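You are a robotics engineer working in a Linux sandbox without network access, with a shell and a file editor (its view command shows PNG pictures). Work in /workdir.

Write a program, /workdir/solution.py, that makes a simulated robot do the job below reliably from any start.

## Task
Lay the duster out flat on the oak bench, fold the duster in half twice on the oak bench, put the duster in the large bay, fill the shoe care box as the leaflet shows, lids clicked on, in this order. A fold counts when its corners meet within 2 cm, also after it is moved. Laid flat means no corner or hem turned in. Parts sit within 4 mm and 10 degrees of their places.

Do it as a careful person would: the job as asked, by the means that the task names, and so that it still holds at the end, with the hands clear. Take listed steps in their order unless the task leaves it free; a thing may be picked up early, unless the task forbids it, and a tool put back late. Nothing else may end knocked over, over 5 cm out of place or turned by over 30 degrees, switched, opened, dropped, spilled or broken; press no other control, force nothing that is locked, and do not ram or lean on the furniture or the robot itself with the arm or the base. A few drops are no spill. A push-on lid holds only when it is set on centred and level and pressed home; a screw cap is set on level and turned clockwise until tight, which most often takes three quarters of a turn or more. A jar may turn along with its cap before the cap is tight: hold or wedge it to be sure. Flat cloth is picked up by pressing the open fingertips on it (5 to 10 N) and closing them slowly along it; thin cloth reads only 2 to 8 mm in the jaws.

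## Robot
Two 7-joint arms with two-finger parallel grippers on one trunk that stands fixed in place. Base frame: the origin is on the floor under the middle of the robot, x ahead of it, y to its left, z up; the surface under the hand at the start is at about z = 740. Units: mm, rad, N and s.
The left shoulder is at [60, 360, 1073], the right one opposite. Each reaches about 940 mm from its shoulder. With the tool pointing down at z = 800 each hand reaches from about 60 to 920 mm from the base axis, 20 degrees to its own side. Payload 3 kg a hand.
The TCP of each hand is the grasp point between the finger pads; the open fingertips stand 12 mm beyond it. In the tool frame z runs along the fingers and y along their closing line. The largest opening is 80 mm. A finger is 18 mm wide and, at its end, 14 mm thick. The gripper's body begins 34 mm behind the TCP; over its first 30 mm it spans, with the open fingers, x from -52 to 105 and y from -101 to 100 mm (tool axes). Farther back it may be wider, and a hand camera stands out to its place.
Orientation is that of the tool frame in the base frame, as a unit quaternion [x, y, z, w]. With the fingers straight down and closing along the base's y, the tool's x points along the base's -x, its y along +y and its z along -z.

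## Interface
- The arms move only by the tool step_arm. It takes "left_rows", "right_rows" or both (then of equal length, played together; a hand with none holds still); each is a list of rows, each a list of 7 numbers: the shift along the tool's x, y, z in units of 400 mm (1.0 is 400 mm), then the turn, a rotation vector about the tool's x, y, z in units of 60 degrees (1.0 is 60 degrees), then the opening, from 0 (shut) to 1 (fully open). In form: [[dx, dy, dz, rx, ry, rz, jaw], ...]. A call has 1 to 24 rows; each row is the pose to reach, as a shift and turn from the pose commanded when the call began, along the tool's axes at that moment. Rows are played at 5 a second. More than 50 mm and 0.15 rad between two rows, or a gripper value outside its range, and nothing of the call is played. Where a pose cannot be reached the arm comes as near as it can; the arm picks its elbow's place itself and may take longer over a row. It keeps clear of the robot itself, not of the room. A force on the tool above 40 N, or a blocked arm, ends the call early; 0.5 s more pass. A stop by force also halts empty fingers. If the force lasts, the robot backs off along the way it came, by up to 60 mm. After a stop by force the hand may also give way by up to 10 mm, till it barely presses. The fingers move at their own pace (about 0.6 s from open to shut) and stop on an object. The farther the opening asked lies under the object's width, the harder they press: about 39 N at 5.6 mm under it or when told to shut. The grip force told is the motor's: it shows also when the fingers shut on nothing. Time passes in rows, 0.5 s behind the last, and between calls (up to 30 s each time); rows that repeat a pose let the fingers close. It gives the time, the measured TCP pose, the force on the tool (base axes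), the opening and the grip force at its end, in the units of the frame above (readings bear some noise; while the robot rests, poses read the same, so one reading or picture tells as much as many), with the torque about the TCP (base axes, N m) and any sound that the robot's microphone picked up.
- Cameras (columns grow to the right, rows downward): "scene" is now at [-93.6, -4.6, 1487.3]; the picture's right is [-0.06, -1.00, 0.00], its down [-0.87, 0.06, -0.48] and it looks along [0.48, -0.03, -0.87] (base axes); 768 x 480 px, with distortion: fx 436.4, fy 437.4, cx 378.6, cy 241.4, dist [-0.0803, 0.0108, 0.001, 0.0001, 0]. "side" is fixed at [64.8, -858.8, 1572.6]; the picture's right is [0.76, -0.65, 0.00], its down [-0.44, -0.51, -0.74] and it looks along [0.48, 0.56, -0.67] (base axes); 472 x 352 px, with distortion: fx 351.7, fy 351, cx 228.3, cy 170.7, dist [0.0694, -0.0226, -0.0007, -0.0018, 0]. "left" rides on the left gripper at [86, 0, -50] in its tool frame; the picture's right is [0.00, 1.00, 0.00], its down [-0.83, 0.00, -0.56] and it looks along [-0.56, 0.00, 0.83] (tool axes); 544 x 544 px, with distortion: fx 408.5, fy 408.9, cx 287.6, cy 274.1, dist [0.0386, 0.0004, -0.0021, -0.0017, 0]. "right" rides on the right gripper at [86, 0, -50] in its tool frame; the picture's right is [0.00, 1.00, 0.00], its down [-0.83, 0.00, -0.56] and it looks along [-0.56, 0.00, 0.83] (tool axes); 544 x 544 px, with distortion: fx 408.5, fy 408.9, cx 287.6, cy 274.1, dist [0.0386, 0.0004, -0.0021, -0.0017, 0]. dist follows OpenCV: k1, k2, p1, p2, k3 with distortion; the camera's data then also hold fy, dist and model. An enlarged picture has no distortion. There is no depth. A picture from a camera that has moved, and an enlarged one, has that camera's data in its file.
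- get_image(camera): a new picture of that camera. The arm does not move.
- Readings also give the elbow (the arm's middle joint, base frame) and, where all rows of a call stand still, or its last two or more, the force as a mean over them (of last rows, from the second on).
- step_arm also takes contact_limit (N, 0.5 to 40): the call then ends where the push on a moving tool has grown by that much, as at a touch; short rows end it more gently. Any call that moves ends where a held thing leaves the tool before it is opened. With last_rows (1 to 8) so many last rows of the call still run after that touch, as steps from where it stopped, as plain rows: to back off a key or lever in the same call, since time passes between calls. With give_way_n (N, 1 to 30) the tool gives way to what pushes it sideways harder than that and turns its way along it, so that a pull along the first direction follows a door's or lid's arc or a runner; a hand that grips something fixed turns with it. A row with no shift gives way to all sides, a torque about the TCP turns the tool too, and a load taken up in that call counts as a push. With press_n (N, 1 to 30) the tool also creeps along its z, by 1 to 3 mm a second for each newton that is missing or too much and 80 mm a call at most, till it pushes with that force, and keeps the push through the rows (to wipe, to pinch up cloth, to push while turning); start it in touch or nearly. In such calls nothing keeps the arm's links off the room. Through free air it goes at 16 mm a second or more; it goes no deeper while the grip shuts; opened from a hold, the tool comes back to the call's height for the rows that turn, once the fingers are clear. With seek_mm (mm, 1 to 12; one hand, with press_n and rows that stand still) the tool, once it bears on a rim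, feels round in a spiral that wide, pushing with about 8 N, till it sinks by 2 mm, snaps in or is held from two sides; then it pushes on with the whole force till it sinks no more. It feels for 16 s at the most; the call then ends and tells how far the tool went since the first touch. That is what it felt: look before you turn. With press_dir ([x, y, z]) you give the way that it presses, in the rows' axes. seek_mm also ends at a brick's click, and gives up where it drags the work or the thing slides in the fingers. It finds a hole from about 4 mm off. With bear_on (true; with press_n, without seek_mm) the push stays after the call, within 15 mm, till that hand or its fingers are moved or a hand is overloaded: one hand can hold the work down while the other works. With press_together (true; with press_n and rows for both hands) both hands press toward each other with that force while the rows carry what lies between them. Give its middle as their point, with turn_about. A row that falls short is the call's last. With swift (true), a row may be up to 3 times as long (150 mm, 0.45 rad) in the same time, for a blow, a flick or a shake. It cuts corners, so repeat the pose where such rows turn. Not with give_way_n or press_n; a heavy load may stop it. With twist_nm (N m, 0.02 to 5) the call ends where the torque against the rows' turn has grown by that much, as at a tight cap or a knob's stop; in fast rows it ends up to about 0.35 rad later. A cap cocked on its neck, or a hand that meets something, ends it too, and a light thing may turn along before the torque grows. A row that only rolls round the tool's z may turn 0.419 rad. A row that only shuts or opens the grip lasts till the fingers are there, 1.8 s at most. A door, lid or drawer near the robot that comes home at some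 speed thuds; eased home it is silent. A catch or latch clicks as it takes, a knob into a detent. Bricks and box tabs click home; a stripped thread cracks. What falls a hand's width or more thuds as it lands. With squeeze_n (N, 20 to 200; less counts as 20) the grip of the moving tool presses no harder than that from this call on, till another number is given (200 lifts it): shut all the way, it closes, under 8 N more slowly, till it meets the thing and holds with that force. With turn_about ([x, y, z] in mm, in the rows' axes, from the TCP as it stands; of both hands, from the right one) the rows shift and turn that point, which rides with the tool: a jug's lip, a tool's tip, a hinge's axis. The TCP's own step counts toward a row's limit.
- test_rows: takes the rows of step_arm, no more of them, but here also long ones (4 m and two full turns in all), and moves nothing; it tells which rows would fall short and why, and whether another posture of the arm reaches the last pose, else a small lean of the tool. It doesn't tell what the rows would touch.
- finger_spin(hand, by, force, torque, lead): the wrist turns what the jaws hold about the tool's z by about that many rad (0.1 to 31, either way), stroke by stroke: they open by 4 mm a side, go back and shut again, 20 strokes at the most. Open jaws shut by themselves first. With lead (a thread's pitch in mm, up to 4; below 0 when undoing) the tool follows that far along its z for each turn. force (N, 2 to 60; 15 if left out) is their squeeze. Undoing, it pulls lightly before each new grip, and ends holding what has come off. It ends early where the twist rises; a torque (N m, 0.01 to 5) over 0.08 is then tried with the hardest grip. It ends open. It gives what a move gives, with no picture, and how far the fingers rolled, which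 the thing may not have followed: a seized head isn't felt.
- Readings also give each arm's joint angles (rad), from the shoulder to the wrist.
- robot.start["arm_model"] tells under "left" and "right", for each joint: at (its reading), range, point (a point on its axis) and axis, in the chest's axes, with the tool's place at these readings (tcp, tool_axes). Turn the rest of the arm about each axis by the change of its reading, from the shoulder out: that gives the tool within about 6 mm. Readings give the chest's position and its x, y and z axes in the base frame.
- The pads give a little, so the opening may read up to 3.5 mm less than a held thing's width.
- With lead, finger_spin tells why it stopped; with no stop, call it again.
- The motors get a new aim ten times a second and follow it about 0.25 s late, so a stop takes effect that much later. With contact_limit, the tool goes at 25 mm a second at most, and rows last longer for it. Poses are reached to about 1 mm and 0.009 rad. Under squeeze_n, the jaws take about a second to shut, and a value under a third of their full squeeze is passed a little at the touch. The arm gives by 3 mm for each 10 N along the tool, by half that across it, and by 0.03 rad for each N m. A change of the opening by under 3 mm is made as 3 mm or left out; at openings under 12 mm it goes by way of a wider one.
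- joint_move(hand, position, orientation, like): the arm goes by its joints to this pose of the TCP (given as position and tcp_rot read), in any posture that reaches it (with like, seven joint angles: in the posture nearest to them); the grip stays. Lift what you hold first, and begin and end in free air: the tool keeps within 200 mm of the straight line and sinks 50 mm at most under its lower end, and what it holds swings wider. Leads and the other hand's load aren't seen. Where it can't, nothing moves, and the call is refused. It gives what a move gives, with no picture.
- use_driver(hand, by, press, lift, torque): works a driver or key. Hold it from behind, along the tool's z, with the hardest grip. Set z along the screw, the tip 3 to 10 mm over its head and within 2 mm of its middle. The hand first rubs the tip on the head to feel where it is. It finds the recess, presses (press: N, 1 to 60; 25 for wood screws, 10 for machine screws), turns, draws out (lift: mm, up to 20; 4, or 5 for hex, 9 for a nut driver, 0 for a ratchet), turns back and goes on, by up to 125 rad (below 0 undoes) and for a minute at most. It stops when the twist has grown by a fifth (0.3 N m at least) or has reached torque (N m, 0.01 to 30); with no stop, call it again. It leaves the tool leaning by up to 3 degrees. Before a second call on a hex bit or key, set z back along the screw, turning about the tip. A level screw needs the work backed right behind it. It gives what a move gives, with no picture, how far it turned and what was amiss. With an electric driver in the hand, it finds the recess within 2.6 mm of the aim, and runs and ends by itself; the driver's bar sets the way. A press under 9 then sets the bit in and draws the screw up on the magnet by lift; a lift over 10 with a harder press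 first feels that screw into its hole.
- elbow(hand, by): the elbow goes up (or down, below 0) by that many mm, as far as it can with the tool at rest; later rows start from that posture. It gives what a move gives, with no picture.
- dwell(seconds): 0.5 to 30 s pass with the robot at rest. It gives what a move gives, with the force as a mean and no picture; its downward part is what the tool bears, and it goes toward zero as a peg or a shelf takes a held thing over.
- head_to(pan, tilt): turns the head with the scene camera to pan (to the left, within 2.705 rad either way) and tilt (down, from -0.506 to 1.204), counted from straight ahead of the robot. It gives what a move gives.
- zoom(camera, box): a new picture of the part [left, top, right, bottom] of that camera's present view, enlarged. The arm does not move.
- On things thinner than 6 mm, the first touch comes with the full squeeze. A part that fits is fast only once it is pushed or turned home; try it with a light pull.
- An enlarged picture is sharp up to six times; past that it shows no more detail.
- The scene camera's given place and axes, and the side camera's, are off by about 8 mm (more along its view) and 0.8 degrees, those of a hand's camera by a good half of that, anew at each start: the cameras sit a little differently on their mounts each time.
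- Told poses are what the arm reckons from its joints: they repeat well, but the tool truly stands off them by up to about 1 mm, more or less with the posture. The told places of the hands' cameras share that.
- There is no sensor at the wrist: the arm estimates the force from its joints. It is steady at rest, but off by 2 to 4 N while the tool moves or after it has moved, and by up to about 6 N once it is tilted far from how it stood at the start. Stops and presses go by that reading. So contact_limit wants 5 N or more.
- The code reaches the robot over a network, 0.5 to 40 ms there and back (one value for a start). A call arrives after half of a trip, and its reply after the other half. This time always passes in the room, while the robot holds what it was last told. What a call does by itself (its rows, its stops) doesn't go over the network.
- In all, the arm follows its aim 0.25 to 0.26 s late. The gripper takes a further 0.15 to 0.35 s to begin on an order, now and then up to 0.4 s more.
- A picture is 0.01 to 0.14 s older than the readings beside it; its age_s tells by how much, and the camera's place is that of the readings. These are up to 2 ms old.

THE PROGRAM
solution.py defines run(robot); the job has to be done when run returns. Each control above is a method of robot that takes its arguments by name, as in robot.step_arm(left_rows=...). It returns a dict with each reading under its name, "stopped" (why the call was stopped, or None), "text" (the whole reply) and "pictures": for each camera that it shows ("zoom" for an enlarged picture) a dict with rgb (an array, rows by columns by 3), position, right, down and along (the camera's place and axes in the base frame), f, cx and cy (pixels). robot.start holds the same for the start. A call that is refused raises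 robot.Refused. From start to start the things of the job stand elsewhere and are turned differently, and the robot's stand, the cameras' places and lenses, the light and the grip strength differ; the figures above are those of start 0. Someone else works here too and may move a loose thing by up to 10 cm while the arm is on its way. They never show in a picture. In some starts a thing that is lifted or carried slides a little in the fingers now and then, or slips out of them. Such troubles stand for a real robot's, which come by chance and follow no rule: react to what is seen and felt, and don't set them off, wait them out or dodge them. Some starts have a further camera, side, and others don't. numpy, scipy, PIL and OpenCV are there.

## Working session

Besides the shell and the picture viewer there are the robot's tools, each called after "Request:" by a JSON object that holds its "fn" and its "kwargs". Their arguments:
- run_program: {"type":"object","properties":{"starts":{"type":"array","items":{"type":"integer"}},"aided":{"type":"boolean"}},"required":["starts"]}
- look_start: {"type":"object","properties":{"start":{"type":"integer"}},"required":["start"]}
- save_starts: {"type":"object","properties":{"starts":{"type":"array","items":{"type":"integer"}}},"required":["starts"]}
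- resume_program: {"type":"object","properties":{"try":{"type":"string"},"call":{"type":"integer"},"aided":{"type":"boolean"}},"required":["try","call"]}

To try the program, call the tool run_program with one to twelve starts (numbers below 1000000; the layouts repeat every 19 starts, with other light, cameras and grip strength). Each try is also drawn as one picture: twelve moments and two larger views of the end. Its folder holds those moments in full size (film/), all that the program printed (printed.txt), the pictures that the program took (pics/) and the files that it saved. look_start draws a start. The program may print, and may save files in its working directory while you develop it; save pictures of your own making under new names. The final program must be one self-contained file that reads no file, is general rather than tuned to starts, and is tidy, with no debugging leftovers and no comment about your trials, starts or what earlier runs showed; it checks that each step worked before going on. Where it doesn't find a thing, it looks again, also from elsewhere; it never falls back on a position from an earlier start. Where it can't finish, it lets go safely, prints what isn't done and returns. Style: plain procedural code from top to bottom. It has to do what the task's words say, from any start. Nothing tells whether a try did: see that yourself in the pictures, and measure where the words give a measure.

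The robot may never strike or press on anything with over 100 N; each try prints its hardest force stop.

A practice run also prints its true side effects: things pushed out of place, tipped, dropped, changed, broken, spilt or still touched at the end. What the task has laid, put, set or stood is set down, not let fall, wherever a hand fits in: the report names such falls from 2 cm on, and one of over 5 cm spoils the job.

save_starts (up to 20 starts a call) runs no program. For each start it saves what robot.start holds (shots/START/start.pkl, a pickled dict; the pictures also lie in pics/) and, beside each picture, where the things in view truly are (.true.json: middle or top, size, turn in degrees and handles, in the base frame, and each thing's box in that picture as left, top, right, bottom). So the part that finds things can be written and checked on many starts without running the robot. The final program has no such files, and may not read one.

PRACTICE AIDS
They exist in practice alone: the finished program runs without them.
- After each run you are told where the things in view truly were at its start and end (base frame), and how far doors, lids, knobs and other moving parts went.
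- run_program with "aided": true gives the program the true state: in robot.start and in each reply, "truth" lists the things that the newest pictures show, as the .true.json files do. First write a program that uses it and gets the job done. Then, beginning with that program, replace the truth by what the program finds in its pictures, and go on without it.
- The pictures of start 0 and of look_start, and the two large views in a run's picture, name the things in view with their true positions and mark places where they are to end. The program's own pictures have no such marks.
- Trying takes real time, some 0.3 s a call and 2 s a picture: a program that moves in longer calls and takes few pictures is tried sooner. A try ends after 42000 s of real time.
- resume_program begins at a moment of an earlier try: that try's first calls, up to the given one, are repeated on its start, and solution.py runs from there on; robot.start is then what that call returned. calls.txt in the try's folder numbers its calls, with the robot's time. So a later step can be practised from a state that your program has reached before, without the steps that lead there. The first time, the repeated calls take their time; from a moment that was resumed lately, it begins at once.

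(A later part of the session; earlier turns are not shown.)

View /workdir/tmp/m.png

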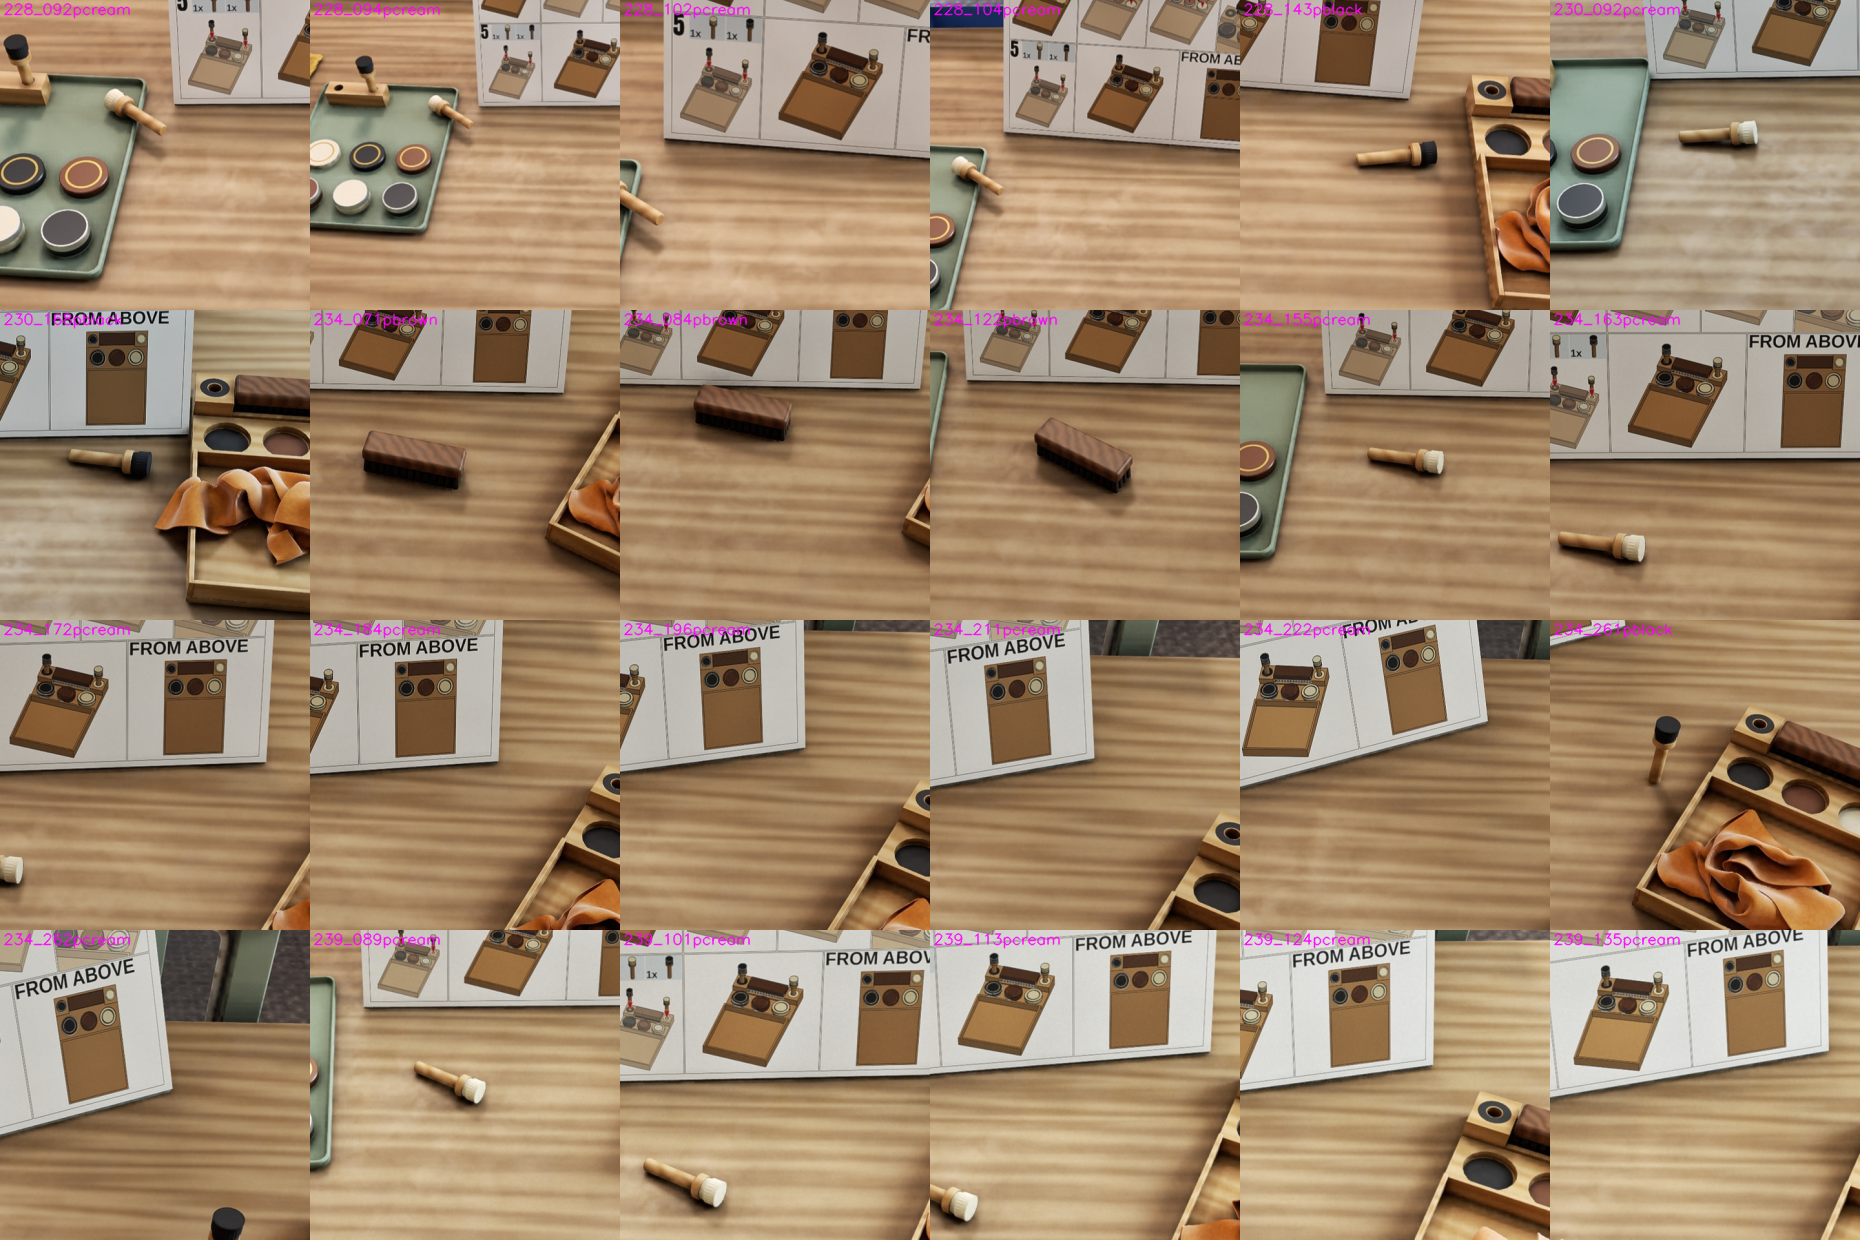

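```bash
cd /workdir && wc -l src/*.py && cat src/a_core.py
```

```text
  201 src/a_core.py
  143 src/b_see.py
  342 src/c_find.py
  165 src/d_outline.py
  339 src/d_work.py
  263 src/e_parts.py
   51 src/f_run.py
 1504 total
"""Folds the duster, lays it in the shoe care box and fills the box as its leaflet shows.

Lengths are in mm in the robot's base frame, angles in degrees. A thing's pose is (x, y, z, yaw).
A hand's heading is the way it faces: its camera is behind, and its fingers close across that way.
"""
from types import SimpleNamespace

import cv2
import numpy as np
from scipy import ndimage
from scipy.optimize import least_squares
from scipy.spatial.transform import Rotation as Rot

BENCH = 740.0
HANDS = ('left', 'right')
SIDE = {'left': 1, 'right': -1}
SHOULDER = {'left': np.array([60.0, 360.0, 1073.0]), 'right': np.array([60.0, -360.0, 1073.0])}
DOWN = Rot.from_quat([0, 1, 0, 0])
UP = np.array([0.0, 0.0, 1.0])
COLOURS = ('black', 'brown', 'cream')

now = SimpleNamespace()  # the robot, its last readings and what has been found so far


class Stuck(Exception):
    """A step that could not be done."""


# ---------------------------------------------------------------- geometry

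def unit(degrees):
    return np.array([np.cos(np.radians(degrees)), np.sin(np.radians(degrees)), 0.0])


def bearing(v):
    return float(np.degrees(np.arctan2(v[1], v[0])))


def wrap(degrees, centre=0.0, span=360.0):
    return (degrees - centre + span / 2) % span - span / 2 + centre


def at(p, z):
    return np.array([p[0], p[1], z], float)


def apart(p, q):
    """Distance as seen from above."""
    return float(np.hypot(p[0] - q[0], p[1] - q[1]))


def facing(heading, pitch=0.0):
    """Tool pointing down; a positive pitch swings the fingers forward."""
    return Rot.from_euler('ZY', [heading, -pitch], degrees=True) * DOWN


def placed(points, poses, shift=1):
    """Points of a thing's own frame in the base frame, for one pose or many."""
    poses = np.asarray(poses, float)[..., None, :]
    c, s = np.cos(np.radians(poses[..., 3])), np.sin(np.radians(poses[..., 3]))
    x, y, z = np.atleast_2d(np.asarray(points, float)).T
    return np.stack([c * x - s * y, s * x + c * y, z + 0 * c], -1) + shift * poses[..., :3]


def grid(pose, reach, steps):
    axes = [c + np.arange(-round(r / s), round(r / s) + 1) * s for c, r, s in zip(pose, reach, steps)]
    return np.stack(np.meshgrid(*axes, indexing='ij'), -1)


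# ---------------------------------------------------------------- moving

def position(hand):
    return np.array(now.reading[hand + '_position'], float)


def rotation(hand):
    return Rot.from_quat(now.reading[hand + '_tcp_rot'])


def opening(hand):
    return now.reading[hand + '_opening']


def force(hand):
    return np.array(now.reading[hand + '_contact_force'], float)


def split(hand, turn):
    """A tool's rotation as its lean and its heading, the heading counted within the wrist's range."""
    turn = turn * DOWN.inv()
    x, y, z, w = turn.as_quat()
    heading = np.radians(wrap(np.degrees(2 * np.arctan2(z, w)), -50 * SIDE[hand]))
    return np.r_[(turn * Rot.from_rotvec(-heading * UP)).as_rotvec()[:2], heading]


def heading_of(hand):
    return float(np.degrees(split(hand, now.turn[hand])[2]))


def joined(v):
    return Rot.from_rotvec([v[0], v[1], 0]) * Rot.from_rotvec(v[2] * UP) * DOWN


def play(paths, **options):
    """Plays each hand's list of (position, rotation, opening); tells whether all of it was played."""
    for i in range(0, len(next(iter(paths.values()))), 24):
        rows = {}
        for hand, path in paths.items():
            back = now.turn[hand].inv()
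            rows[hand + '_rows'] = [
                [*(back.apply(p - position(hand)) / 400).tolist(),
                 *((back * turn).as_rotvec() / np.radians(60)).tolist(), float(np.clip(jaw / 80, 0, 1))]
                for p, turn, jaw in path[i:i + 24]]
        now.reading = now.robot.step_arm(**rows, **options)
        whole = not now.reading['stopped'] and 'out of reach' not in now.reading['text']
        for hand, path in paths.items():
            p, turn, now.jaw[hand] = path[i:i + 24][-1]
            astray = (rotation(hand).inv() * turn).magnitude() > (0.06 if 'press_n' in options else 0.02)
            now.turn[hand] = turn if whole and not astray else rotation(hand)
            if (astray or np.linalg.norm(position(hand) - p) > 6) and not options: note('  miss', hand, position(hand) - p, (rotation(hand).inv() * turn).magnitude())
        if not whole:
            return False
    return True


def go(ways, step=45.0, **options):
    """Takes hands together through waypoints (position, rotation, opening); None keeps what was before."""
    paths = {hand: [] for hand in ways}
    last = {hand: (position(hand), now.turn[hand], now.jaw[hand]) for hand in ways}
    for stage in zip(*ways.values()):
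        goal = {hand: tuple(old if new is None else new for old, new in zip(last[hand], point))
                for hand, point in zip(ways, stage)}
        begin, end = ({hand: np.r_[pose[hand][0], split(hand, pose[hand][1])] for hand in ways} for pose in (last, goal))
        rows = 1 + int(max(max(np.linalg.norm(d[:3]) / step, np.linalg.norm(d[3:]) / 0.14)
                           for d in (end[hand] - begin[hand] for hand in ways)))
        for hand in ways:
            paths[hand] += [(v[:3], joined(v[3:]), goal[hand][2]) for v in np.linspace(begin[hand], end[hand], rows + 1)[1:]]
        last = goal
    return play(paths, **options)


def together(*stages):
    """Stages, each with a waypoint for every hand, as the hands' ways."""
    return {hand: [stage[hand] for stage in stages] for hand in stages[0]}


def move(hand, p=None, turn=None, jaw=None, **options):
    return go({hand: [(p, turn, jaw)]}, **options)


def stay(hands, rows, jaw=None, **options):
    """Keeps hands where they are for some rows."""
    return play({hand: [(position(hand), now.turn[hand], now.jaw[hand] if jaw is None else jaw)] * rows
                 for hand in hands}, **options)


def rise(hands, by, jaw=None):
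    return go({hand: [(position(hand) + by * UP, None, jaw)] for hand in hands})


def untwist(hand, p=None, turn=None):
    """Takes an arm to a pose, or leaves its hand where it is, in the posture with the elbow on top."""
    p, turn = position(hand) if p is None else p, now.turn[hand] if turn is None else turn
    like = [0, 0, 0, 2.2, 0, 1, float(split(hand, turn)[2])]
    try:
        now.reading = now.robot.joint_move(hand=hand, position=np.asarray(p, float).tolist(),
                                           orientation=turn.as_quat().tolist(), like=like)
    except now.robot.Refused as refusal:
        note('refused', refusal)
        return False
    now.turn[hand] = turn if (rotation(hand).inv() * turn).magnitude() < 0.02 else rotation(hand)
    note('untwisted', hand, now.reading[hand + '_joint angles'])
    return True


def travel(ways, step=45.0):
    """A move through free air that has to arrive; an arm that falls short goes on alone."""
    if go(ways, step):
        return
    if now.reading['stopped'] and max(np.linalg.norm(force(hand)) for hand in ways) > 15:
        raise Stuck('a hand ran into something')
    for hand, way in ways.items():
        p, turn, jaw = (next((point[i] for point in way[::-1] if point[i] is not None), None) for i in range(3))
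        if not move(hand, p, turn, jaw) and not (untwist(hand) and move(hand, p, turn, jaw)):
            raise Stuck('the %s hand does not get where it should' % hand)


def leaned(hand, p, turn):
    """The rotation, tipped as far as the arm needs it to reach a place far from its shoulder."""
    way = at(np.subtract(p, SHOULDER[hand]), 0)
    out = np.arcsin(np.clip((np.linalg.norm(way) - 784) / 200, 0, 0.5))
    return Rot.from_rotvec(np.cross(way, UP) / np.linalg.norm(way) * out) * turn


def park(*hands):
    """Lifts hands and draws them aside, out of the head camera's view of the bench."""
    travel({hand: [(at(position(hand), max(position(hand)[2], BENCH + 150)), None, None),
                   ([520, 380 * SIDE[hand], BENCH + 340], facing(0), None)] for hand in hands})
    for hand in hands:
        if abs(now.reading[hand + '_joint angles'][2]) > 0.6:
            untwist(hand)
```

```bash
cd /workdir && cat src/d_work.py
```

```text
# ---------------------------------------------------------------- handling the duster

def has_cloth(hand):
    return now.jaw[hand] == 0 and opening(hand) > 0.6


def carry(ways, step=45.0):
    """A move with cloth in the hands."""
    go(ways, step)
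    if any(not has_cloth(hand) or np.linalg.norm(position(hand) - way[-1][0]) > 15 for hand, way in ways.items()):
        raise Stuck('the duster slipped or caught')


def rolled(turn, way, degrees):
    """The rotation with the finger on the side of a bearing lowered."""
    return Rot.from_rotvec(np.radians(degrees) * unit(way + 90)) * turn


def drawn_back(p, turn):
    """The rotation, tipped so that the wrist stays clear of the trunk."""
    return Rot.from_rotvec([0, np.arcsin(np.clip((380 - p[0]) / 210, 0, 0.65)), 0]) * turn


def touch_down(grips, jaw, height):
    travel({hand: [(at(p, BENCH + 60), leaned(hand, p, turn), jaw)] for hand, (p, turn) in grips.items()})
    go({hand: [(at(p, BENCH + height), None, None)] for hand, (p, _) in grips.items()}, step=25)


def let_fall(hands, jaw, lift=100):
    """Opens the fingers on the bench and rises."""
    play({hand: [(position(hand) + lift * t * UP, now.turn[hand], jaw) for t in (0, 0, 0.2, 0.6, 1)] for hand in hands})


def pinched(hands, thinnest=0.6):
    """Whether all these hands have a hem; if not, they let go again."""
    if any(now.reading[hand + '_gripper_force'] < 25 for hand in hands):
        stay(hands, 2, 0, squeeze_n=60)
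    note('pinched', [(hand, position(hand), opening(hand)) for hand in hands])
    if all(thinnest < opening(hand) < 14 for hand in hands):
        return rise(hands, 4)
    let_fall(hands, 40)
    return False


def pinch(grips, jaw=40, height=16):
    """Presses the open fingertips on the cloth and closes them along it."""
    touch_down(grips, jaw, height)
    play({hand: [(position(hand), now.turn[hand], wide) for wide in [jaw] * (height - 13) + [0]] for hand in grips},
         press_n=7, squeeze_n=60)
    return pinched(list(grips))


def work_place():
    """The middle of the far hem of a duster that is spread between the box and the tray."""
    right, left = placed(BOX_RIM[:, :3], now.box)[:, 1].max() + 165, now.tray[:, 1].min() - 180
    x = min(now.edge + 305, max(660, now.edge + 285), now.leaflet[0] - 100)
    return np.array([x, min(max(40, right), left), BENCH])


def raised_tip(hand, first, tip):
    """A tip of the outline in a first picture, found again by a hand's camera and placed at its true height."""
    pic = picture(hand)
    note_keep(hand[0], pic)
    rim = outline(pic, tip.at, 110)
    best, least = tip, 12.0
    for other in tips(rim) if rim is not None else []:
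        slopes = [(view['at'] - t.at) / (view['at'][2] - t.at[2]) for view, t in ((first, tip), (pic, other))]
        gap, closing = other.at - tip.at, slopes[0] - slopes[1]
        height = np.clip(gap @ closing / (closing @ closing + 0.02), 0, 25)
        miss = np.linalg.norm(gap - height * closing)
        if miss < least and abs(wrap(other.inward - tip.inward)) < 40:
            other.at = other.at + height * slopes[1]
            other.inward += wrap(tip.inward - other.inward) / 2
            best, least = other, miss
    note_corner('tip %s %s' % (_fmt([least, best.inward, *best.hems]), _fmt([tip.flaw, tip.inward])), best.at)
    return best


def take_corner(hand, way, across):
    """Pinches the corner that sticks out farthest along a bearing: across its first hem, or else by its point."""
    for deeper in (0, 0, 2, 3):
        pic, rim = look_at_duster()
        found = [tip for tip in tips(rim) if tip.flaw < 6] or tips(rim)
        if not found:
            break
        tip = max(found, key=lambda tip: tip.at @ unit(way) - 5 * tip.flaw)
        turn = leaned(hand, tip.at, facing(tip.inward + (-45 if across else 90)))
        travel({hand: [(at(tip.at, BENCH + 160), turn, 40)]})
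        travel({hand: [(at(tip.at, BENCH + 105), None, None)]})
        tip = raised_tip(hand, pic, tip)
        if across:
            heading = tip.hems[0] - 8
            if pinch({hand: (tip.at + 14 * unit(heading) + (11 + deeper) * unit(heading + 90), facing(heading))}):
                return
        elif pinch({hand: (tip.at + (11 + deeper) * unit(tip.inward), facing(tip.inward + 90))}):
            return
        park(hand)
    raise Stuck('no corner of the duster could be picked up')


def lay_out(headings):
    """Hangs the duster from two corners, pulls their hem taut and draws it over the bench's edge onto the bench."""
    far, y, _ = work_place()

    def held_at(x, half, z):
        return {hand: (p, drawn_back(p, facing(headings[hand])), None)
                for hand in HANDS for p in [np.array([x, y + SIDE[hand] * half, BENCH + z])]}

    x = now.edge + 130
    carry(together({hand: (position(hand) + 120 * UP, None, None) for hand in HANDS},
                   held_at(x, 92, 355), held_at(x, 107, 355)), 38)
    go(together(held_at(x, 146, 355)), step=10, contact_limit=7)
    half = apart(position('left'), position('right')) / 2 - 3
    note('span', 2 * half + 6)
    way = [(now.edge - 25, 355), (now.edge - 25, 245), (now.edge + 30, 160), (now.edge + 110, 90), (far - 60, 55), (far, 22)]
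    carry(together(*(held_at(x, half, z) for x, z in way)), 32)
    let_fall(HANDS, 36)
    now.duster = np.array([far - 135, y, BENCH])


def smooth_corner(hand, way):
    """Presses down the ridge that a hand has left beneath it in a hem which faces along a bearing."""
    p, out = at(position(hand), BENCH), unit(way)
    go({hand: [(p + 11 * out + z * UP, None, 0) for z in (50, 30)]})
    go({hand: [(p + 5 * out + 24 * UP, None, None), (p + out + 14 * UP, None, None)]}, step=4)
    stay([hand], 3, press_n=6)
    move(hand, p + 110 * UP, jaw=60)


def spread_duster():
    """Lays the duster out flat and gives its outline."""
    take_corner('left', -45, across=False)
    p = position('left')
    carry({'left': [(p + 70 * UP, None, None), (at(p + [30, 155, 0], BENCH + 110), facing(-70), None)]}, 35)
    take_corner('right', -105, across=True)
    lay_out({'left': 68, 'right': 65})
    smooth_corner('right', -25)
    park(*HANDS)
    flat = folded_as(DUSTER, DUSTER, 2)
    if flat is None:
        raise Stuck('the duster does not lie flat')
    return flat


def fold_forward(flat):
    """Folds the near half onto the far one and gives the strip's outline."""
    for deeper in (0, 1, 2):
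        near_right, far_right, far_left, near_left = flat.corners
        way = bearing(near_left - near_right) - 90
        corners, ahead = {'left': near_left, 'right': near_right}, unit(way)
        inward = {hand: way - 90 * SIDE[hand] for hand in HANDS}
        travel({hand: [(at(p + 25 * ahead, BENCH + 140), facing(inward[hand]), 40)] for hand, p in corners.items()})
        corners = {hand: corner_seen(hand, p, (way, inward[hand])) for hand, p in corners.items()}
        if all(p is not None for p in corners.values()) and pinch(
                {hand: (p + (12 + deeper) * ahead + 15 * unit(inward[hand]), facing(inward[hand])) for hand, p in corners.items()}):
            break
        park(*HANDS)
        flat = folded_as(DUSTER, DUSTER, 4) or flat
    else:
        raise Stuck("the duster's hem could not be picked up")

    def arc(corners, share):
        middle, across = (corners['left'] + corners['right']) / 2, unit(bearing(corners['left'] - corners['right']))
        ends = {hand: middle + SIDE[hand] * half * across - 25 * unit(bearing(across) - 90) for hand in HANDS}
        return {hand: [(at(start[hand] * (1 - t) + end * t, BENCH + 15 + 6 * t + 105 * abs(np.sin(np.pi * t)) ** 0.9), None, None)
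                       for t in share] for hand, end in ends.items()}

    # The pinch has drawn the whole duster nearer, so its far corners are looked at again on the way.
    start = {hand: position(hand) for hand in HANDS}
    half = apart(*start.values()) / 2 + 1.5
    corners = {'left': far_left - 17 * ahead, 'right': far_right - 17 * ahead}
    carry(arc(corners, np.arange(1, 14) / 16))
    for hand, p in corners.items():
        seen = corner_seen(hand, p, (way + 180, inward[hand]), 3, 35)
        note('guess', hand, None if seen is None else p - seen)
        corners[hand] = p if seen is None or apart(p, seen) > 25 else seen
    carry(arc(corners, np.arange(14, 17) / 16))

    # The fingers have left ridges in the hem, which they stroke out toward the corners and press flat.
    stay(HANDS, 2, 36)
    go({hand: [(position(hand) + 45 * ahead - 9 * unit(inward[hand]) - 2 * UP, None, None)] for hand in HANDS}, step=10)
    stay(HANDS, 5, press_n=7)
    park(*HANDS)
    now.duster = now.duster + 55 * ahead
    strip = folded_as(DUSTER / 2 - 2, DUSTER, 4)
    if strip is None:
        raise Stuck('the first fold is not even')
    return strip


def slide_duster(shape, goal, heading, turn):
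    """Slides and turns the folded duster on the bench under the right hand's fingertips."""
    travel({'right': [(at(shape.middle, BENCH + 110), facing(heading), 80)]})
    move('right', at(shape.middle, BENCH + 23), step=30)
    stay(['right'], 5, press_n=7)
    note('slide from', position('right')[2], force('right')[2], turn)
    p, rows = position('right'), min(20, int(max(abs(turn) / 6, apart(shape.middle, goal) / 18)) + 2)
    play({'right': [(p + at(goal - shape.middle, 0) * t, facing(heading + turn * min(1, t / 0.85)), 80)
                    for t in np.linspace(0, 1, rows + 1)]}, press_n=7)
    rise(['right'], 70)
    park('right')
    now.duster = goal


def turn_strip(strip):
    """Turns the strip so that it points away from the robot, with its fold on the right."""
    off = strip.yaw - 90
    for _ in range(4):
        slide_duster(strip, work_place() - [125, 0, 0], off + 90, -off)
        strip = folded_as(DUSTER, DUSTER / 2 - 2, 4)
        if strip is None:
            raise Stuck('the first fold has come apart')
        off = strip.yaw
        if abs(off) < 8 and apart(strip.middle, work_place() - [125, 0, 0]) < 40:
            break
    return strip


def fold_middle(strip):
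    """Lifts the strip by its middle, so that its halves hang together, lays them down and gives the outline."""
    jaw, staged, press = ((80, False, 6), (80, True, 6), (56, True, 6), (56, False, 5), (80, True, 9), (68, True, 4))[variant() % 6]
    note('M', jaw, staged, press, 'true-est', (np.mean(true_things('duster')[0]['own_corners'], 0) - strip.middle)[0])
    way, width = strip.yaw, strip.sides[1::2].mean()
    middle = strip.middle + (width / 2 - 72) * unit(way + 90)
    touch_down({hand: (middle + 52.5 * unit(way + 90 * SIDE[hand]), facing(way - 90 * SIDE[hand], 10)) for hand in HANDS}, jaw, 21)
    play({hand: [(position(hand), now.turn[hand], wide) for wide in [jaw] * 6 + [24 * staged]] for hand in HANDS},
         press_n=press, squeeze_n=60)
    note('closed', [(position(hand)[2], opening(hand), force(hand)[2]) for hand in HANDS])
    if staged or max(opening(hand) for hand in HANDS) > 14:
        go({hand: [(at(position(hand), BENCH + 20), None, max(24, opening(hand)))] for hand in HANDS})
        stay(HANDS, 2, 0, squeeze_n=60)
    note_hand('left', 'closed2')
    if not pinched(HANDS):
        raise Stuck("the duster's middle could not be picked up")
    half = apart(position('left'), position('right')) / 2

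    def held_at(middle, z, way=0.0):
        return {hand: (p, drawn_back(p, facing(way - 90 * SIDE[hand], 10)), None)
                for hand in HANDS for p in [at(middle + half * unit(way + 90 * SIDE[hand]), BENCH + z)]}

    middle, top, ahead = (position('left') + position('right')) / 2, work_place() + [20, 0, 0], unit(0)
    carry(together(held_at(middle, 90, way), held_at(middle, 165, way), *[held_at(top, 165)] * 4), 25)
    note_hand('left', 'hang'); note([opening(hand) for hand in HANDS])
    way = [(25, 135), (70, 100), (120, 60), (160, 36), (185, 28)]
    carry(together(*(held_at(top - back * ahead, z) for back, z in way)), 18)
    note_hand('left', 'landed2')
    if variant() >= 6:
        stay(HANDS, 2, 36)
        go({hand: [(position(hand) - 55 * ahead - 2 * UP, None, None)] for hand in HANDS}, step=10)
    let_fall(HANDS, 36)
    go({hand: [(position(hand) + [0, 30 * SIDE[hand], 40], None, 80)] for hand in HANDS})
    park(*HANDS)
    now.duster = at(top - 150 * ahead, BENCH)
    return packet_seen(0)


def packet_seen(yaw):
    packet = folded_as(DUSTER / 2, DUSTER / 2 + 2, 8, yaw)
    if packet is None:
        raise Stuck('the duster does not lie folded in four')
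    return packet


def beside_bay(packet, distance):
    """Slides the folded duster to a distance from the bay's middle, its fold toward it; gives its outline there."""
    for _ in range(4):
        bay, yaw = placed(BAY, now.box)[0], now.box[3] + 90
        way = next((way for way in yaw + np.arange(20) if (bay + distance * unit(way))[0] + 76 * np.abs(unit(way)).sum()
                    < now.leaflet[0] - 12), yaw + 20)
        if apart(packet.middle, bay + distance * unit(way)) < 14 and abs(way - packet.yaw) < 7:
            break
        slide_duster(packet, bay + distance * unit(way), 25 - (way - packet.yaw) / 2, way - packet.yaw)
        packet = packet_seen(way)
    return packet


def take_by_fold(packet):
    """Pinches the crest of the second fold without pressing on it; tells whether both its layers are held."""
    fold, way = (packet.corners[0] + packet.corners[3]) / 2, packet.yaw
    for deeper, thinnest in ((0, 0.6), (2, 0.6), (4, 0.6)):
        travel({'right': [(at(fold, BENCH + 120), facing(way - 90), 30)]})
        pic = picture('right')
        note_keep('r', pic)
        rim = outline(pic, fold, 110, 8, strict=True)
        line = None if rim is None else hem(rim, fold, way + 90, -45, 45)
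        if line is None:
            break
        note('spine', crossing(line, (fold, unit(way))) - fold, bearing(line[1]) - way - 90)
        fold = crossing(line, (fold, unit(way)))
        touch_down({'right': (fold + (8 + deeper) * unit(way), rolled(facing(way - 90), way + 180, 3))}, 30, 20 - deeper / 2)
        stay(['right'], 2, 0, squeeze_n=60)
        if pinched(['right'], thinnest):
            return True
    park('right')
    return False


def square_packet(packet):
    """Tugs the folded duster by the crest of its fold, which draws its layers even, and gives its outline."""
    for _ in range(3):
        packet = beside_bay(packet, 242)
        if take_by_fold(packet):
            p, out = position('right'), -unit(packet.yaw)
            carry({'right': [(p + 5 * out + 35 * UP, None, None), (p + 18 * out + 35 * UP, None, None), (p + 22 * out - 2 * UP, None, None)]}, 12)
            let_fall(['right'], 30)
            park('right')
            return packet_seen(packet.yaw)
        packet = packet_seen(packet.yaw)
    raise Stuck('the folded duster could not be picked up')


def stow_duster(packet):
    """Draws the folded duster by its fold over the wall of the large bay and lays it inside."""
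    for _ in range(3):
        packet = beside_bay(packet, 222)
        if take_by_fold(packet):
            break
        packet = packet_seen(packet.yaw)
    else:
        raise Stuck('the folded duster could not be picked up')

    def over_bay(y, z, share):
        way = now.box[3] + 90 + share * (packet.yaw - now.box[3] - 90)
        return at(placed(BAY, now.box)[0] + y * unit(way), BENCH + z), facing(way - 90), None

    carry({'right': [(at(position('right') - 10 * unit(packet.yaw), BENCH + 50), facing(packet.yaw - 90), None),
                     over_bay(105, 75, 1)]}, 22)
    if place_seen(picture('right'), now.box) is None:
        now.box = max((now.box, 0.3), spot_box(close_up(now.box, 260), now.box, 220), key=lambda found: found[1])[0]
        note('box moved', now.box)
    carry({'right': [over_bay(*point) for point in ((50, 75, 1), (5, 57, 0.7), (-46, 41, 0.3), (-66, 29, 0))]}, 22)
    let_fall(['right'], 30)
    park('right')
    _dev.yaw = now.box[3] + 90
    find_box()
    if not duster_in_bay():
        raise Stuck('the duster does not lie inside the bay')
```

```bash
cd /workdir && cat src/e_parts.py src/f_run.py && cat dev/build.sh dev/y1.py
```

```text
# ---------------------------------------------------------------- handling the parts

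def obstacles(but):
    """Points on the leaflet's face, on the rims of the tray and the box, and on the tops of all parts but one."""
    points = [now.tray, placed(BOX_RIM[:, :3], now.box)]
    points += [stroke((z / 2, -212, z), (z / 2, 212, z), 60)[:, :3] + now.leaflet for z in range(10, 200, 15)]
    for name, pose in [*now.parts.items(), *((name, home(name)) for name in now.stowed)]:
        if name != but:
            rim = frame(-60, 60, -19, 19, 0, 20) if name[0] == 'brush' else ring(PARTS[name[0]].width / 2 + 0.5, 0)
            points.append(placed(rim[:, :3], pose))
    return np.vstack(points)


def clearance(p, turn, jaw, points):
    """How far the fingers and the gripper's body stay from points on the tops of things."""
    x, y, z = turn.inv().apply(points - p).T
    blocks = ((-9, 9, jaw / 2, jaw / 2 + 14, 12), (-11, 11, jaw / 2, jaw / 2 + 22, -10), (-52, 105, 0, 101, -34))
    return min(np.max([x0 - x, x - x1, y0 - abs(y), abs(y) - y1, z - z1], axis=0).min() for x0, x1, y0, y1, z1 in blocks)


def grip_point(kind, pose, shift):
    return pose[:3] + shift * unit(pose[3]) + (12 - PARTS[kind].depth) * UP


def free_grip(hand, name, pose, pitches=(0,)):
    """A heading, a pitch and a shift along the part with which a hand has room to hold a part at this pose."""
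    kind, points = name[0], obstacles(name)
    least = float(np.degrees(np.arcsin(np.clip((apart(pose, SHOULDER[hand]) - 765) / 200, 0, 0.55))))
    best = bearing(pose[:3] - SHOULDER[hand]) if least > 0 else 25.0 * (hand == 'right')
    if PARTS[kind].period:
        shifts = (0, -10, 10, -20, 20) if kind == 'brush' else (0,)
        best, options = 50, [(wrap(pose[3] + turn), 0, shift) for turn in (0, 180) for shift in shifts]
    else:
        options = [(best + turn, pitch, 0) for pitch in np.maximum(pitches, least)
                   for turn in range(-75, 76, 5) if abs(turn) <= 35 or pitch < 5]

    def merit(option):
        room = clearance(grip_point(kind, pose, option[2]), facing(*option[:2]), PARTS[kind].jaw, points)
        return min(room, 12) + 0.1 * min(room, 25) - 0.01 * abs(option[0] - best) - 0.1 * (option[1] + abs(option[2]))

    note('grip', hand, name, max(options, key=merit), merit(max(options, key=merit)))
    return max(options, key=merit)


def part_seen(pic, kind, pose, reach, least, rise=0):
    """A part's pose in a hand camera's picture, or None if it is not near the guess."""
    pose = np.r_[pose[:3], bearing(pose[:3] - pic['at']) if kind == 'dauber' else pose[3]]
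    found, score = fit(pic, PARTS[kind].edges, pose, (reach, reach, rise, min(6, PARTS[kind].period)))
    note('seen', kind, reach, rise, 'score', score, 'moved', found - pose, truth(kind, found))
    if score < least + 0.05 or np.abs(found - pose)[:3].max() > 6 or kind[0] == 'f': note_keep('q', dict(pic, guess=pose, kind=kind))
    return found if score > least else None


def place_seen(pic, pose):
    """Where a hand camera's picture shows a place in the box, or None if the box is not where it was."""
    edges = box_edges()
    edges = edges[in_view(pic, placed(edges[:, :3], now.box), 10)] - [*from_box(pose[:3])[:2], 0, 0, 0, 0]
    if len(edges) < 20:
        return None
    found, score = fit(pic, edges, [*pose[:2], BENCH, now.box[3]], (5, 5, 0, 2))
    note('place', len(edges), 'score', score, 'moved', found - [*pose[:2], BENCH, now.box[3]], truth_box(pose, found))
    if score < 0.3: note_keep('b', dict(pic, box=now.box))
    return np.r_[found[:2], pose[2], pose[3] + found[3] - now.box[3]] if score > 0.22 else None


def holds(hand, kind):
    return now.jaw[hand] == 0 and abs(opening(hand) - PARTS[kind].width) < 3.5


def let_go(hand, jaw):
    stay([hand], 3, jaw)
    go({hand: [(position(hand) + 25 * UP, None, None), (position(hand) + 85 * UP, None, None)]}, step=30)


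def relay():
    """The place on the bench where one hand stands a part for the other."""
    return at([min(600, now.leaflet[0] - 140), work_place()[1]], BENCH)


def pick(hand, name, heading, pitch, shift):
    """Grips a part and gives the middle of its top in the tool's frame; None if the part was not there."""
    kind, pose = name[0], now.parts[name]
    part = PARTS[kind]
    p = grip_point(kind, pose, shift)
    travel({hand: [(at(position(hand), max(position(hand)[2], BENCH + 170)), None, None),
                   (at(p, BENCH + 200), facing(heading, pitch), part.jaw)]})
    travel({hand: [(p + 85 * UP, None, None)]})
    pose = part_seen(picture(hand), kind, pose, 10, 0.3 if kind == 'fallen dauber' else 0.4)
    if pose is None:
        return None
    p = grip_point(kind, pose, shift)
    turn = facing(wrap(pose[3], heading, 180) if part.period else heading, pitch)
    if (move(hand, p + (part.depth + 6) * UP, turn, step=25) and part_seen(picture(hand), kind, pose, 4, 0.22) is not None
            and move(hand, p, contact_limit=8)):
        stay([hand], 3, 0, squeeze_n=60)
        note('gripped', opening(hand), position(hand) - p)
        if holds(hand, kind):
            return rotation(hand).inv().apply(pose[:3] - position(hand))
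    let_go(hand, part.jaw)
    return None


def bring(hand, name, offset, places, turn):
    """Carries a part low over the bench by way of these places; tells whether it is still held."""
    part, yaw = PARTS[name[0]], now.parts[name][3] - heading_of(hand)
    way = [(at(p, BENCH + part.carried) - turn.apply(offset), turn, None) for p in places]
    note_drop(hand, name, way)
    go({hand: [(at(position(hand), way[0][0][2]), None, None)] + way}, step=35)
    if holds(hand, name[0]) and np.linalg.norm(position(hand) - way[-1][0]) > 10:
        travel({hand: [way[-1]]})
    top = position(hand) + rotation(hand).apply(offset)
    now.parts[name] = np.r_[at(top, BENCH + floor_at(top) + part.height), yaw + heading_of(hand)]
    if not holds(hand, name[0]): note('LOST', name, top, opening(hand))
    return holds(hand, name[0])


def put_down(hand, p, jaw):
    """Lowers a hand to p, or till its part bears on the bench, and takes it away empty."""
    move(hand, p + 14 * UP)
    move(hand, p - 1.5 * UP, step=2.5, contact_limit=6)
    note('set down', position(hand) - p, force(hand), opening(hand))
    let_go(hand, jaw)
    park(hand)


def set_down(hand, name, offset, turn):
    """Sets a held part on the bench where both hands reach it; tells whether that worked."""
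    part = PARTS[name[0]]
    if not holds(hand, name[0]) or not bring(hand, name, offset, [relay()], turn):
        stay([hand], 1, part.jaw)
        return False
    put_down(hand, now.parts[name][:3] - rotation(hand).apply(offset), part.width + 16)
    return True


def nearer_hand(name):
    return 'left' if now.parts[name][1] > relay()[1] + 120 else 'right'


def stand_up(colour):
    """Lays a fallen dauber with its stem to the right, grips it aslant and stands it up; tells whether that worked."""
    name = ('fallen dauber', colour)
    hand = nearer_hand(name)
    offset = pick(hand, name, *free_grip(hand, name, now.parts[name]))
    if offset is None or not set_down(hand, name, offset, facing(heading_of(hand) + 90 - now.parts[name][3])):
        return False
    if pick('right', name, now.parts[name][3], -40, 0) is None:
        return False
    p = at(position('right'), BENCH + 76)
    travel({'right': [(p, None, None), (p + 30 * UP, facing(heading_of('right'), 45), None)]})
    if not holds('right', 'dauber'):
        stay(['right'], 1, 42)
        return False
    put_down('right', p, 42)
    del now.parts[name]
    now.parts['dauber', colour] = np.r_[at(p, BENCH + PARTS['dauber'].height), 0]
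    return True


def lowered(p):
    """Lowers the right hand to p as far as it goes freely, and gives the height that is left."""
    move('right', at(p, position('right')[2]))
    move('right', p - 1.5 * UP, step=3, contact_limit=7)
    note('lowered', position('right') - p, force('right'))
    return position('right')[2] - p[2]


def pushed_home(kind, p):
    """Takes the right hand with a part to p, feeling for the recess or pressing a lid on; tells whether it sits."""
    gap = lowered(p)
    if kind == 'lid':
        if 'snap' not in now.reading['text'] and gap < 8:
            stay(['right'], 6, press_n=30)
        if 'snap' not in now.reading['text'] and gap < 8:
            move('right', position('right') - 4 * UP, step=1)
        note('pressed', position('right') - p, force('right'))
        return 'snap' in now.reading['text']
    for shift in (2.5, -2.5, 5, -5) if kind == 'brush' else ():
        if gap > 3:
            rise(['right'], 5)
            gap = lowered(p + shift * unit(heading_of('right')))
    if gap > 3 and kind != 'brush':
        stay(['right'], 3, press_n=9, seek_mm=4, press_dir=rotation('right').inv().apply(-UP).tolist())
        note('sought', position('right') - p, force('right'))
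        gap = position('right')[2] - p[2]
        gap = lowered(at(position('right'), p[2])) if gap > 1 else gap
    return gap < 3


def seat(name, offset, heading, pitch):
    """Puts the part that the right hand has gripped in its place in the box; tells whether it sits there."""
    kind, goal = name[0], home(name)
    before = goal[:3] - 60 * unit(now.box[3])

    # The hand stops a little beyond the place, so that its camera sees both the part and the place.
    if not bring('right', name, offset, [before, goal[:3] + 35 * (pitch < 15) * unit(heading)], facing(heading, pitch)):
        return False
    pic = picture('right')
    goal = place_seen(pic, goal)

    # A round part is centred between the fingers, so where it shows there tells how far the camera errs sideways.
    if kind in ('tin', 'lid'):
        held = part_seen(pic, kind, np.r_[position('right') + rotation('right').apply(offset), 0], 4, 0.4, 3)
        now.sideways += [] if held is None else [rotation('right').inv().apply(held[:3] - position('right'))[1]]
    if goal is not None:
        turn = facing(goal[3] if kind == 'brush' else heading, pitch)
        p = goal[:3] - turn.apply([offset[0], np.median(now.sideways or [0]), offset[2]])
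        move('right', at(p, position('right')[2]), turn)
        note_aim(name, offset)
        if pushed_home(kind, p):
            let_go('right', PARTS[kind].width + (5 if kind in ('tin', 'lid') else 10))
            now.parts[name] = goal
            return part_seen(picture('right'), kind, goal, 4, 0.28) is not None
    if holds('right', kind):
        bring('right', name, offset, [before], now.turn['right'])
    return False


def pass_on(hand, name):
    """Takes a part from where it stands to the relay, or with the right hand into the box; tells whether that worked."""
    heading, pitch = now.box[3] + (90 if name[0] == 'brush' else 36), 0
    if hand == 'right' and name[0] == 'dauber':
        heading, pitch, _ = free_grip(hand, name, home(name), (0, 10, 20, 30))
    grip = free_grip(hand, name, now.parts[name], [pitch])
    offset = pick(hand, name, *grip)
    if offset is None:
        return False
    if hand == 'left' or grip[1] != pitch:
        return set_down(hand, name, offset, now.turn[hand])
    if not seat(name, offset, heading, pitch):
        set_down(hand, name, offset, now.turn[hand])
        return False
    del now.parts[name]
    now.stowed.append(name)
    park(hand)
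    return True


def fill(name):
    """Gets a part into the box: the left hand brings it over from the tray, the right one takes it on."""
    for _ in range(12):
        if name in now.parts and nearer_hand(name) == 'right':
            find_box()
        if not (pass_on(nearer_hand(name), name) if name in now.parts else stand_up(name[1])):
            look_around()
        if name in now.stowed:
            return
    raise Stuck('the %s %s does not go into its place' % name[::-1])


def out_of_place():
    """The parts that do not show in their places in the box."""
    find_box()
    missing = list(now.stowed)
    for pic in views(now.box, 200):
        note_keep('e', pic); note('final', [(name, round(fit(pic, PARTS[name[0]].edges, home(name), (3, 3, 0, 2))[1], 2)) for name in missing])
        missing = [name for name in missing if ('lid', name[1]) not in now.stowed or name[0] != 'tin']
        missing = [name for name in missing if part_seen(pic, name[0], home(name), 3, 0.25) is None]
        if not missing:
            break
    return missing


# ---------------------------------------------------------------- the job

def get_bearings():
    for pan, tilt in ((0.0, 0.9), (0.08, 0.85), (-0.08, 0.95)):
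        now.mount = {camera: np.zeros(6) for camera in (*HANDS, 'scene')}
        try:
            return survey(pan, tilt)
        except Stuck as trouble:
            note('survey', trouble)
            last = trouble
    raise last


def stand_clear():
    """Lowers what a hand still holds till it bears on something, lets go and takes the hands away."""
    for hand in HANDS:
        if now.jaw[hand] == 0 and opening(hand) > 0.6:
            move(hand, at(position(hand), BENCH + 25), step=5, contact_limit=6)
        stay([hand], 3, min(80, opening(hand) + 16))
    for hand in HANDS:
        move(hand, at(position(hand), max(position(hand)[2], BENCH + 200)))
        move(hand, [520, 380 * SIDE[hand], BENCH + 340], facing(0))


def run(robot):
    now.robot, now.reading, now.stowed, now.sideways = robot, robot.start, [], []
    now.turn, now.jaw = {hand: rotation(hand) for hand in HANDS}, {hand: opening(hand) for hand in HANDS}
    names = [(kind, colour) for kind in ('tin', 'lid') for colour in COLOURS]
    names += [('brush', 'brown'), ('dauber', 'cream'), ('dauber', 'black')]
    left_to_do = ['laying the duster flat', 'folding it', 'putting it in the bay'] + ['the %s %s' % name[::-1] for name in names]
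    try:
        get_bearings()
        note('edge', now.edge, now.leaflet, work_place(), 'VARIANT', variant()); note_save()
        flat = spread_duster()
        left_to_do.pop(0); note_save()
        packet = fold_middle(turn_strip(fold_forward(flat)))
        left_to_do.pop(0); note_save()
        stow_duster(packet)
        left_to_do.pop(0); note_save()
        for name in names:
            note('=====', name)
            fill(name)
            left_to_do.pop(0); note_save()
        left_to_do += ['the %s %s' % name[::-1] for name in out_of_place()]
        left_to_do += [] if duster_in_bay() else ['putting the duster in the bay']
    except (Stuck, robot.Refused) as trouble:
        print('Stopped:', trouble)
    stand_clear()
    print('Not done: ' + ', '.join(left_to_do) if left_to_do else 'All done.')
#!/bin/bash
# usage: dev/build.sh [extra experiment file]
cd /workdir; cat src/[a-z]_*.py dev/hook.py $@ > solution.py; python3 -m py_compile solution.py && echo built
STARTS = [228, 230, 234, 239, 240, 243]
def main(robot):
    try:
        _begin(robot); get_bearings()
        take_corner('right', -45, across=False); bay = placed(BAY, now.box)[0]
        go({'right': [(at(position('right'), BENCH + 330), None, None), (at(bay + [0, 0, 0], BENCH + 400), facing(0), None), (at(bay, BENCH + 60), None, None)]}, 30)
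        let_fall(['right'], 40); park('right'); find_box()
        _dev.drop = [('left', 'dauber', 'cream'), ('right', 'dauber', 'black')]
        for name in [('brush', 'brown'), ('dauber', 'cream'), ('dauber', 'black')]:
            note('=====', name)
            try: fill(name)
            except Stuck as e: note('PRINT Stopped', e); stand_clear()
            note_save()
    except Stuck as e: note('PRINT Stopped', e)
```

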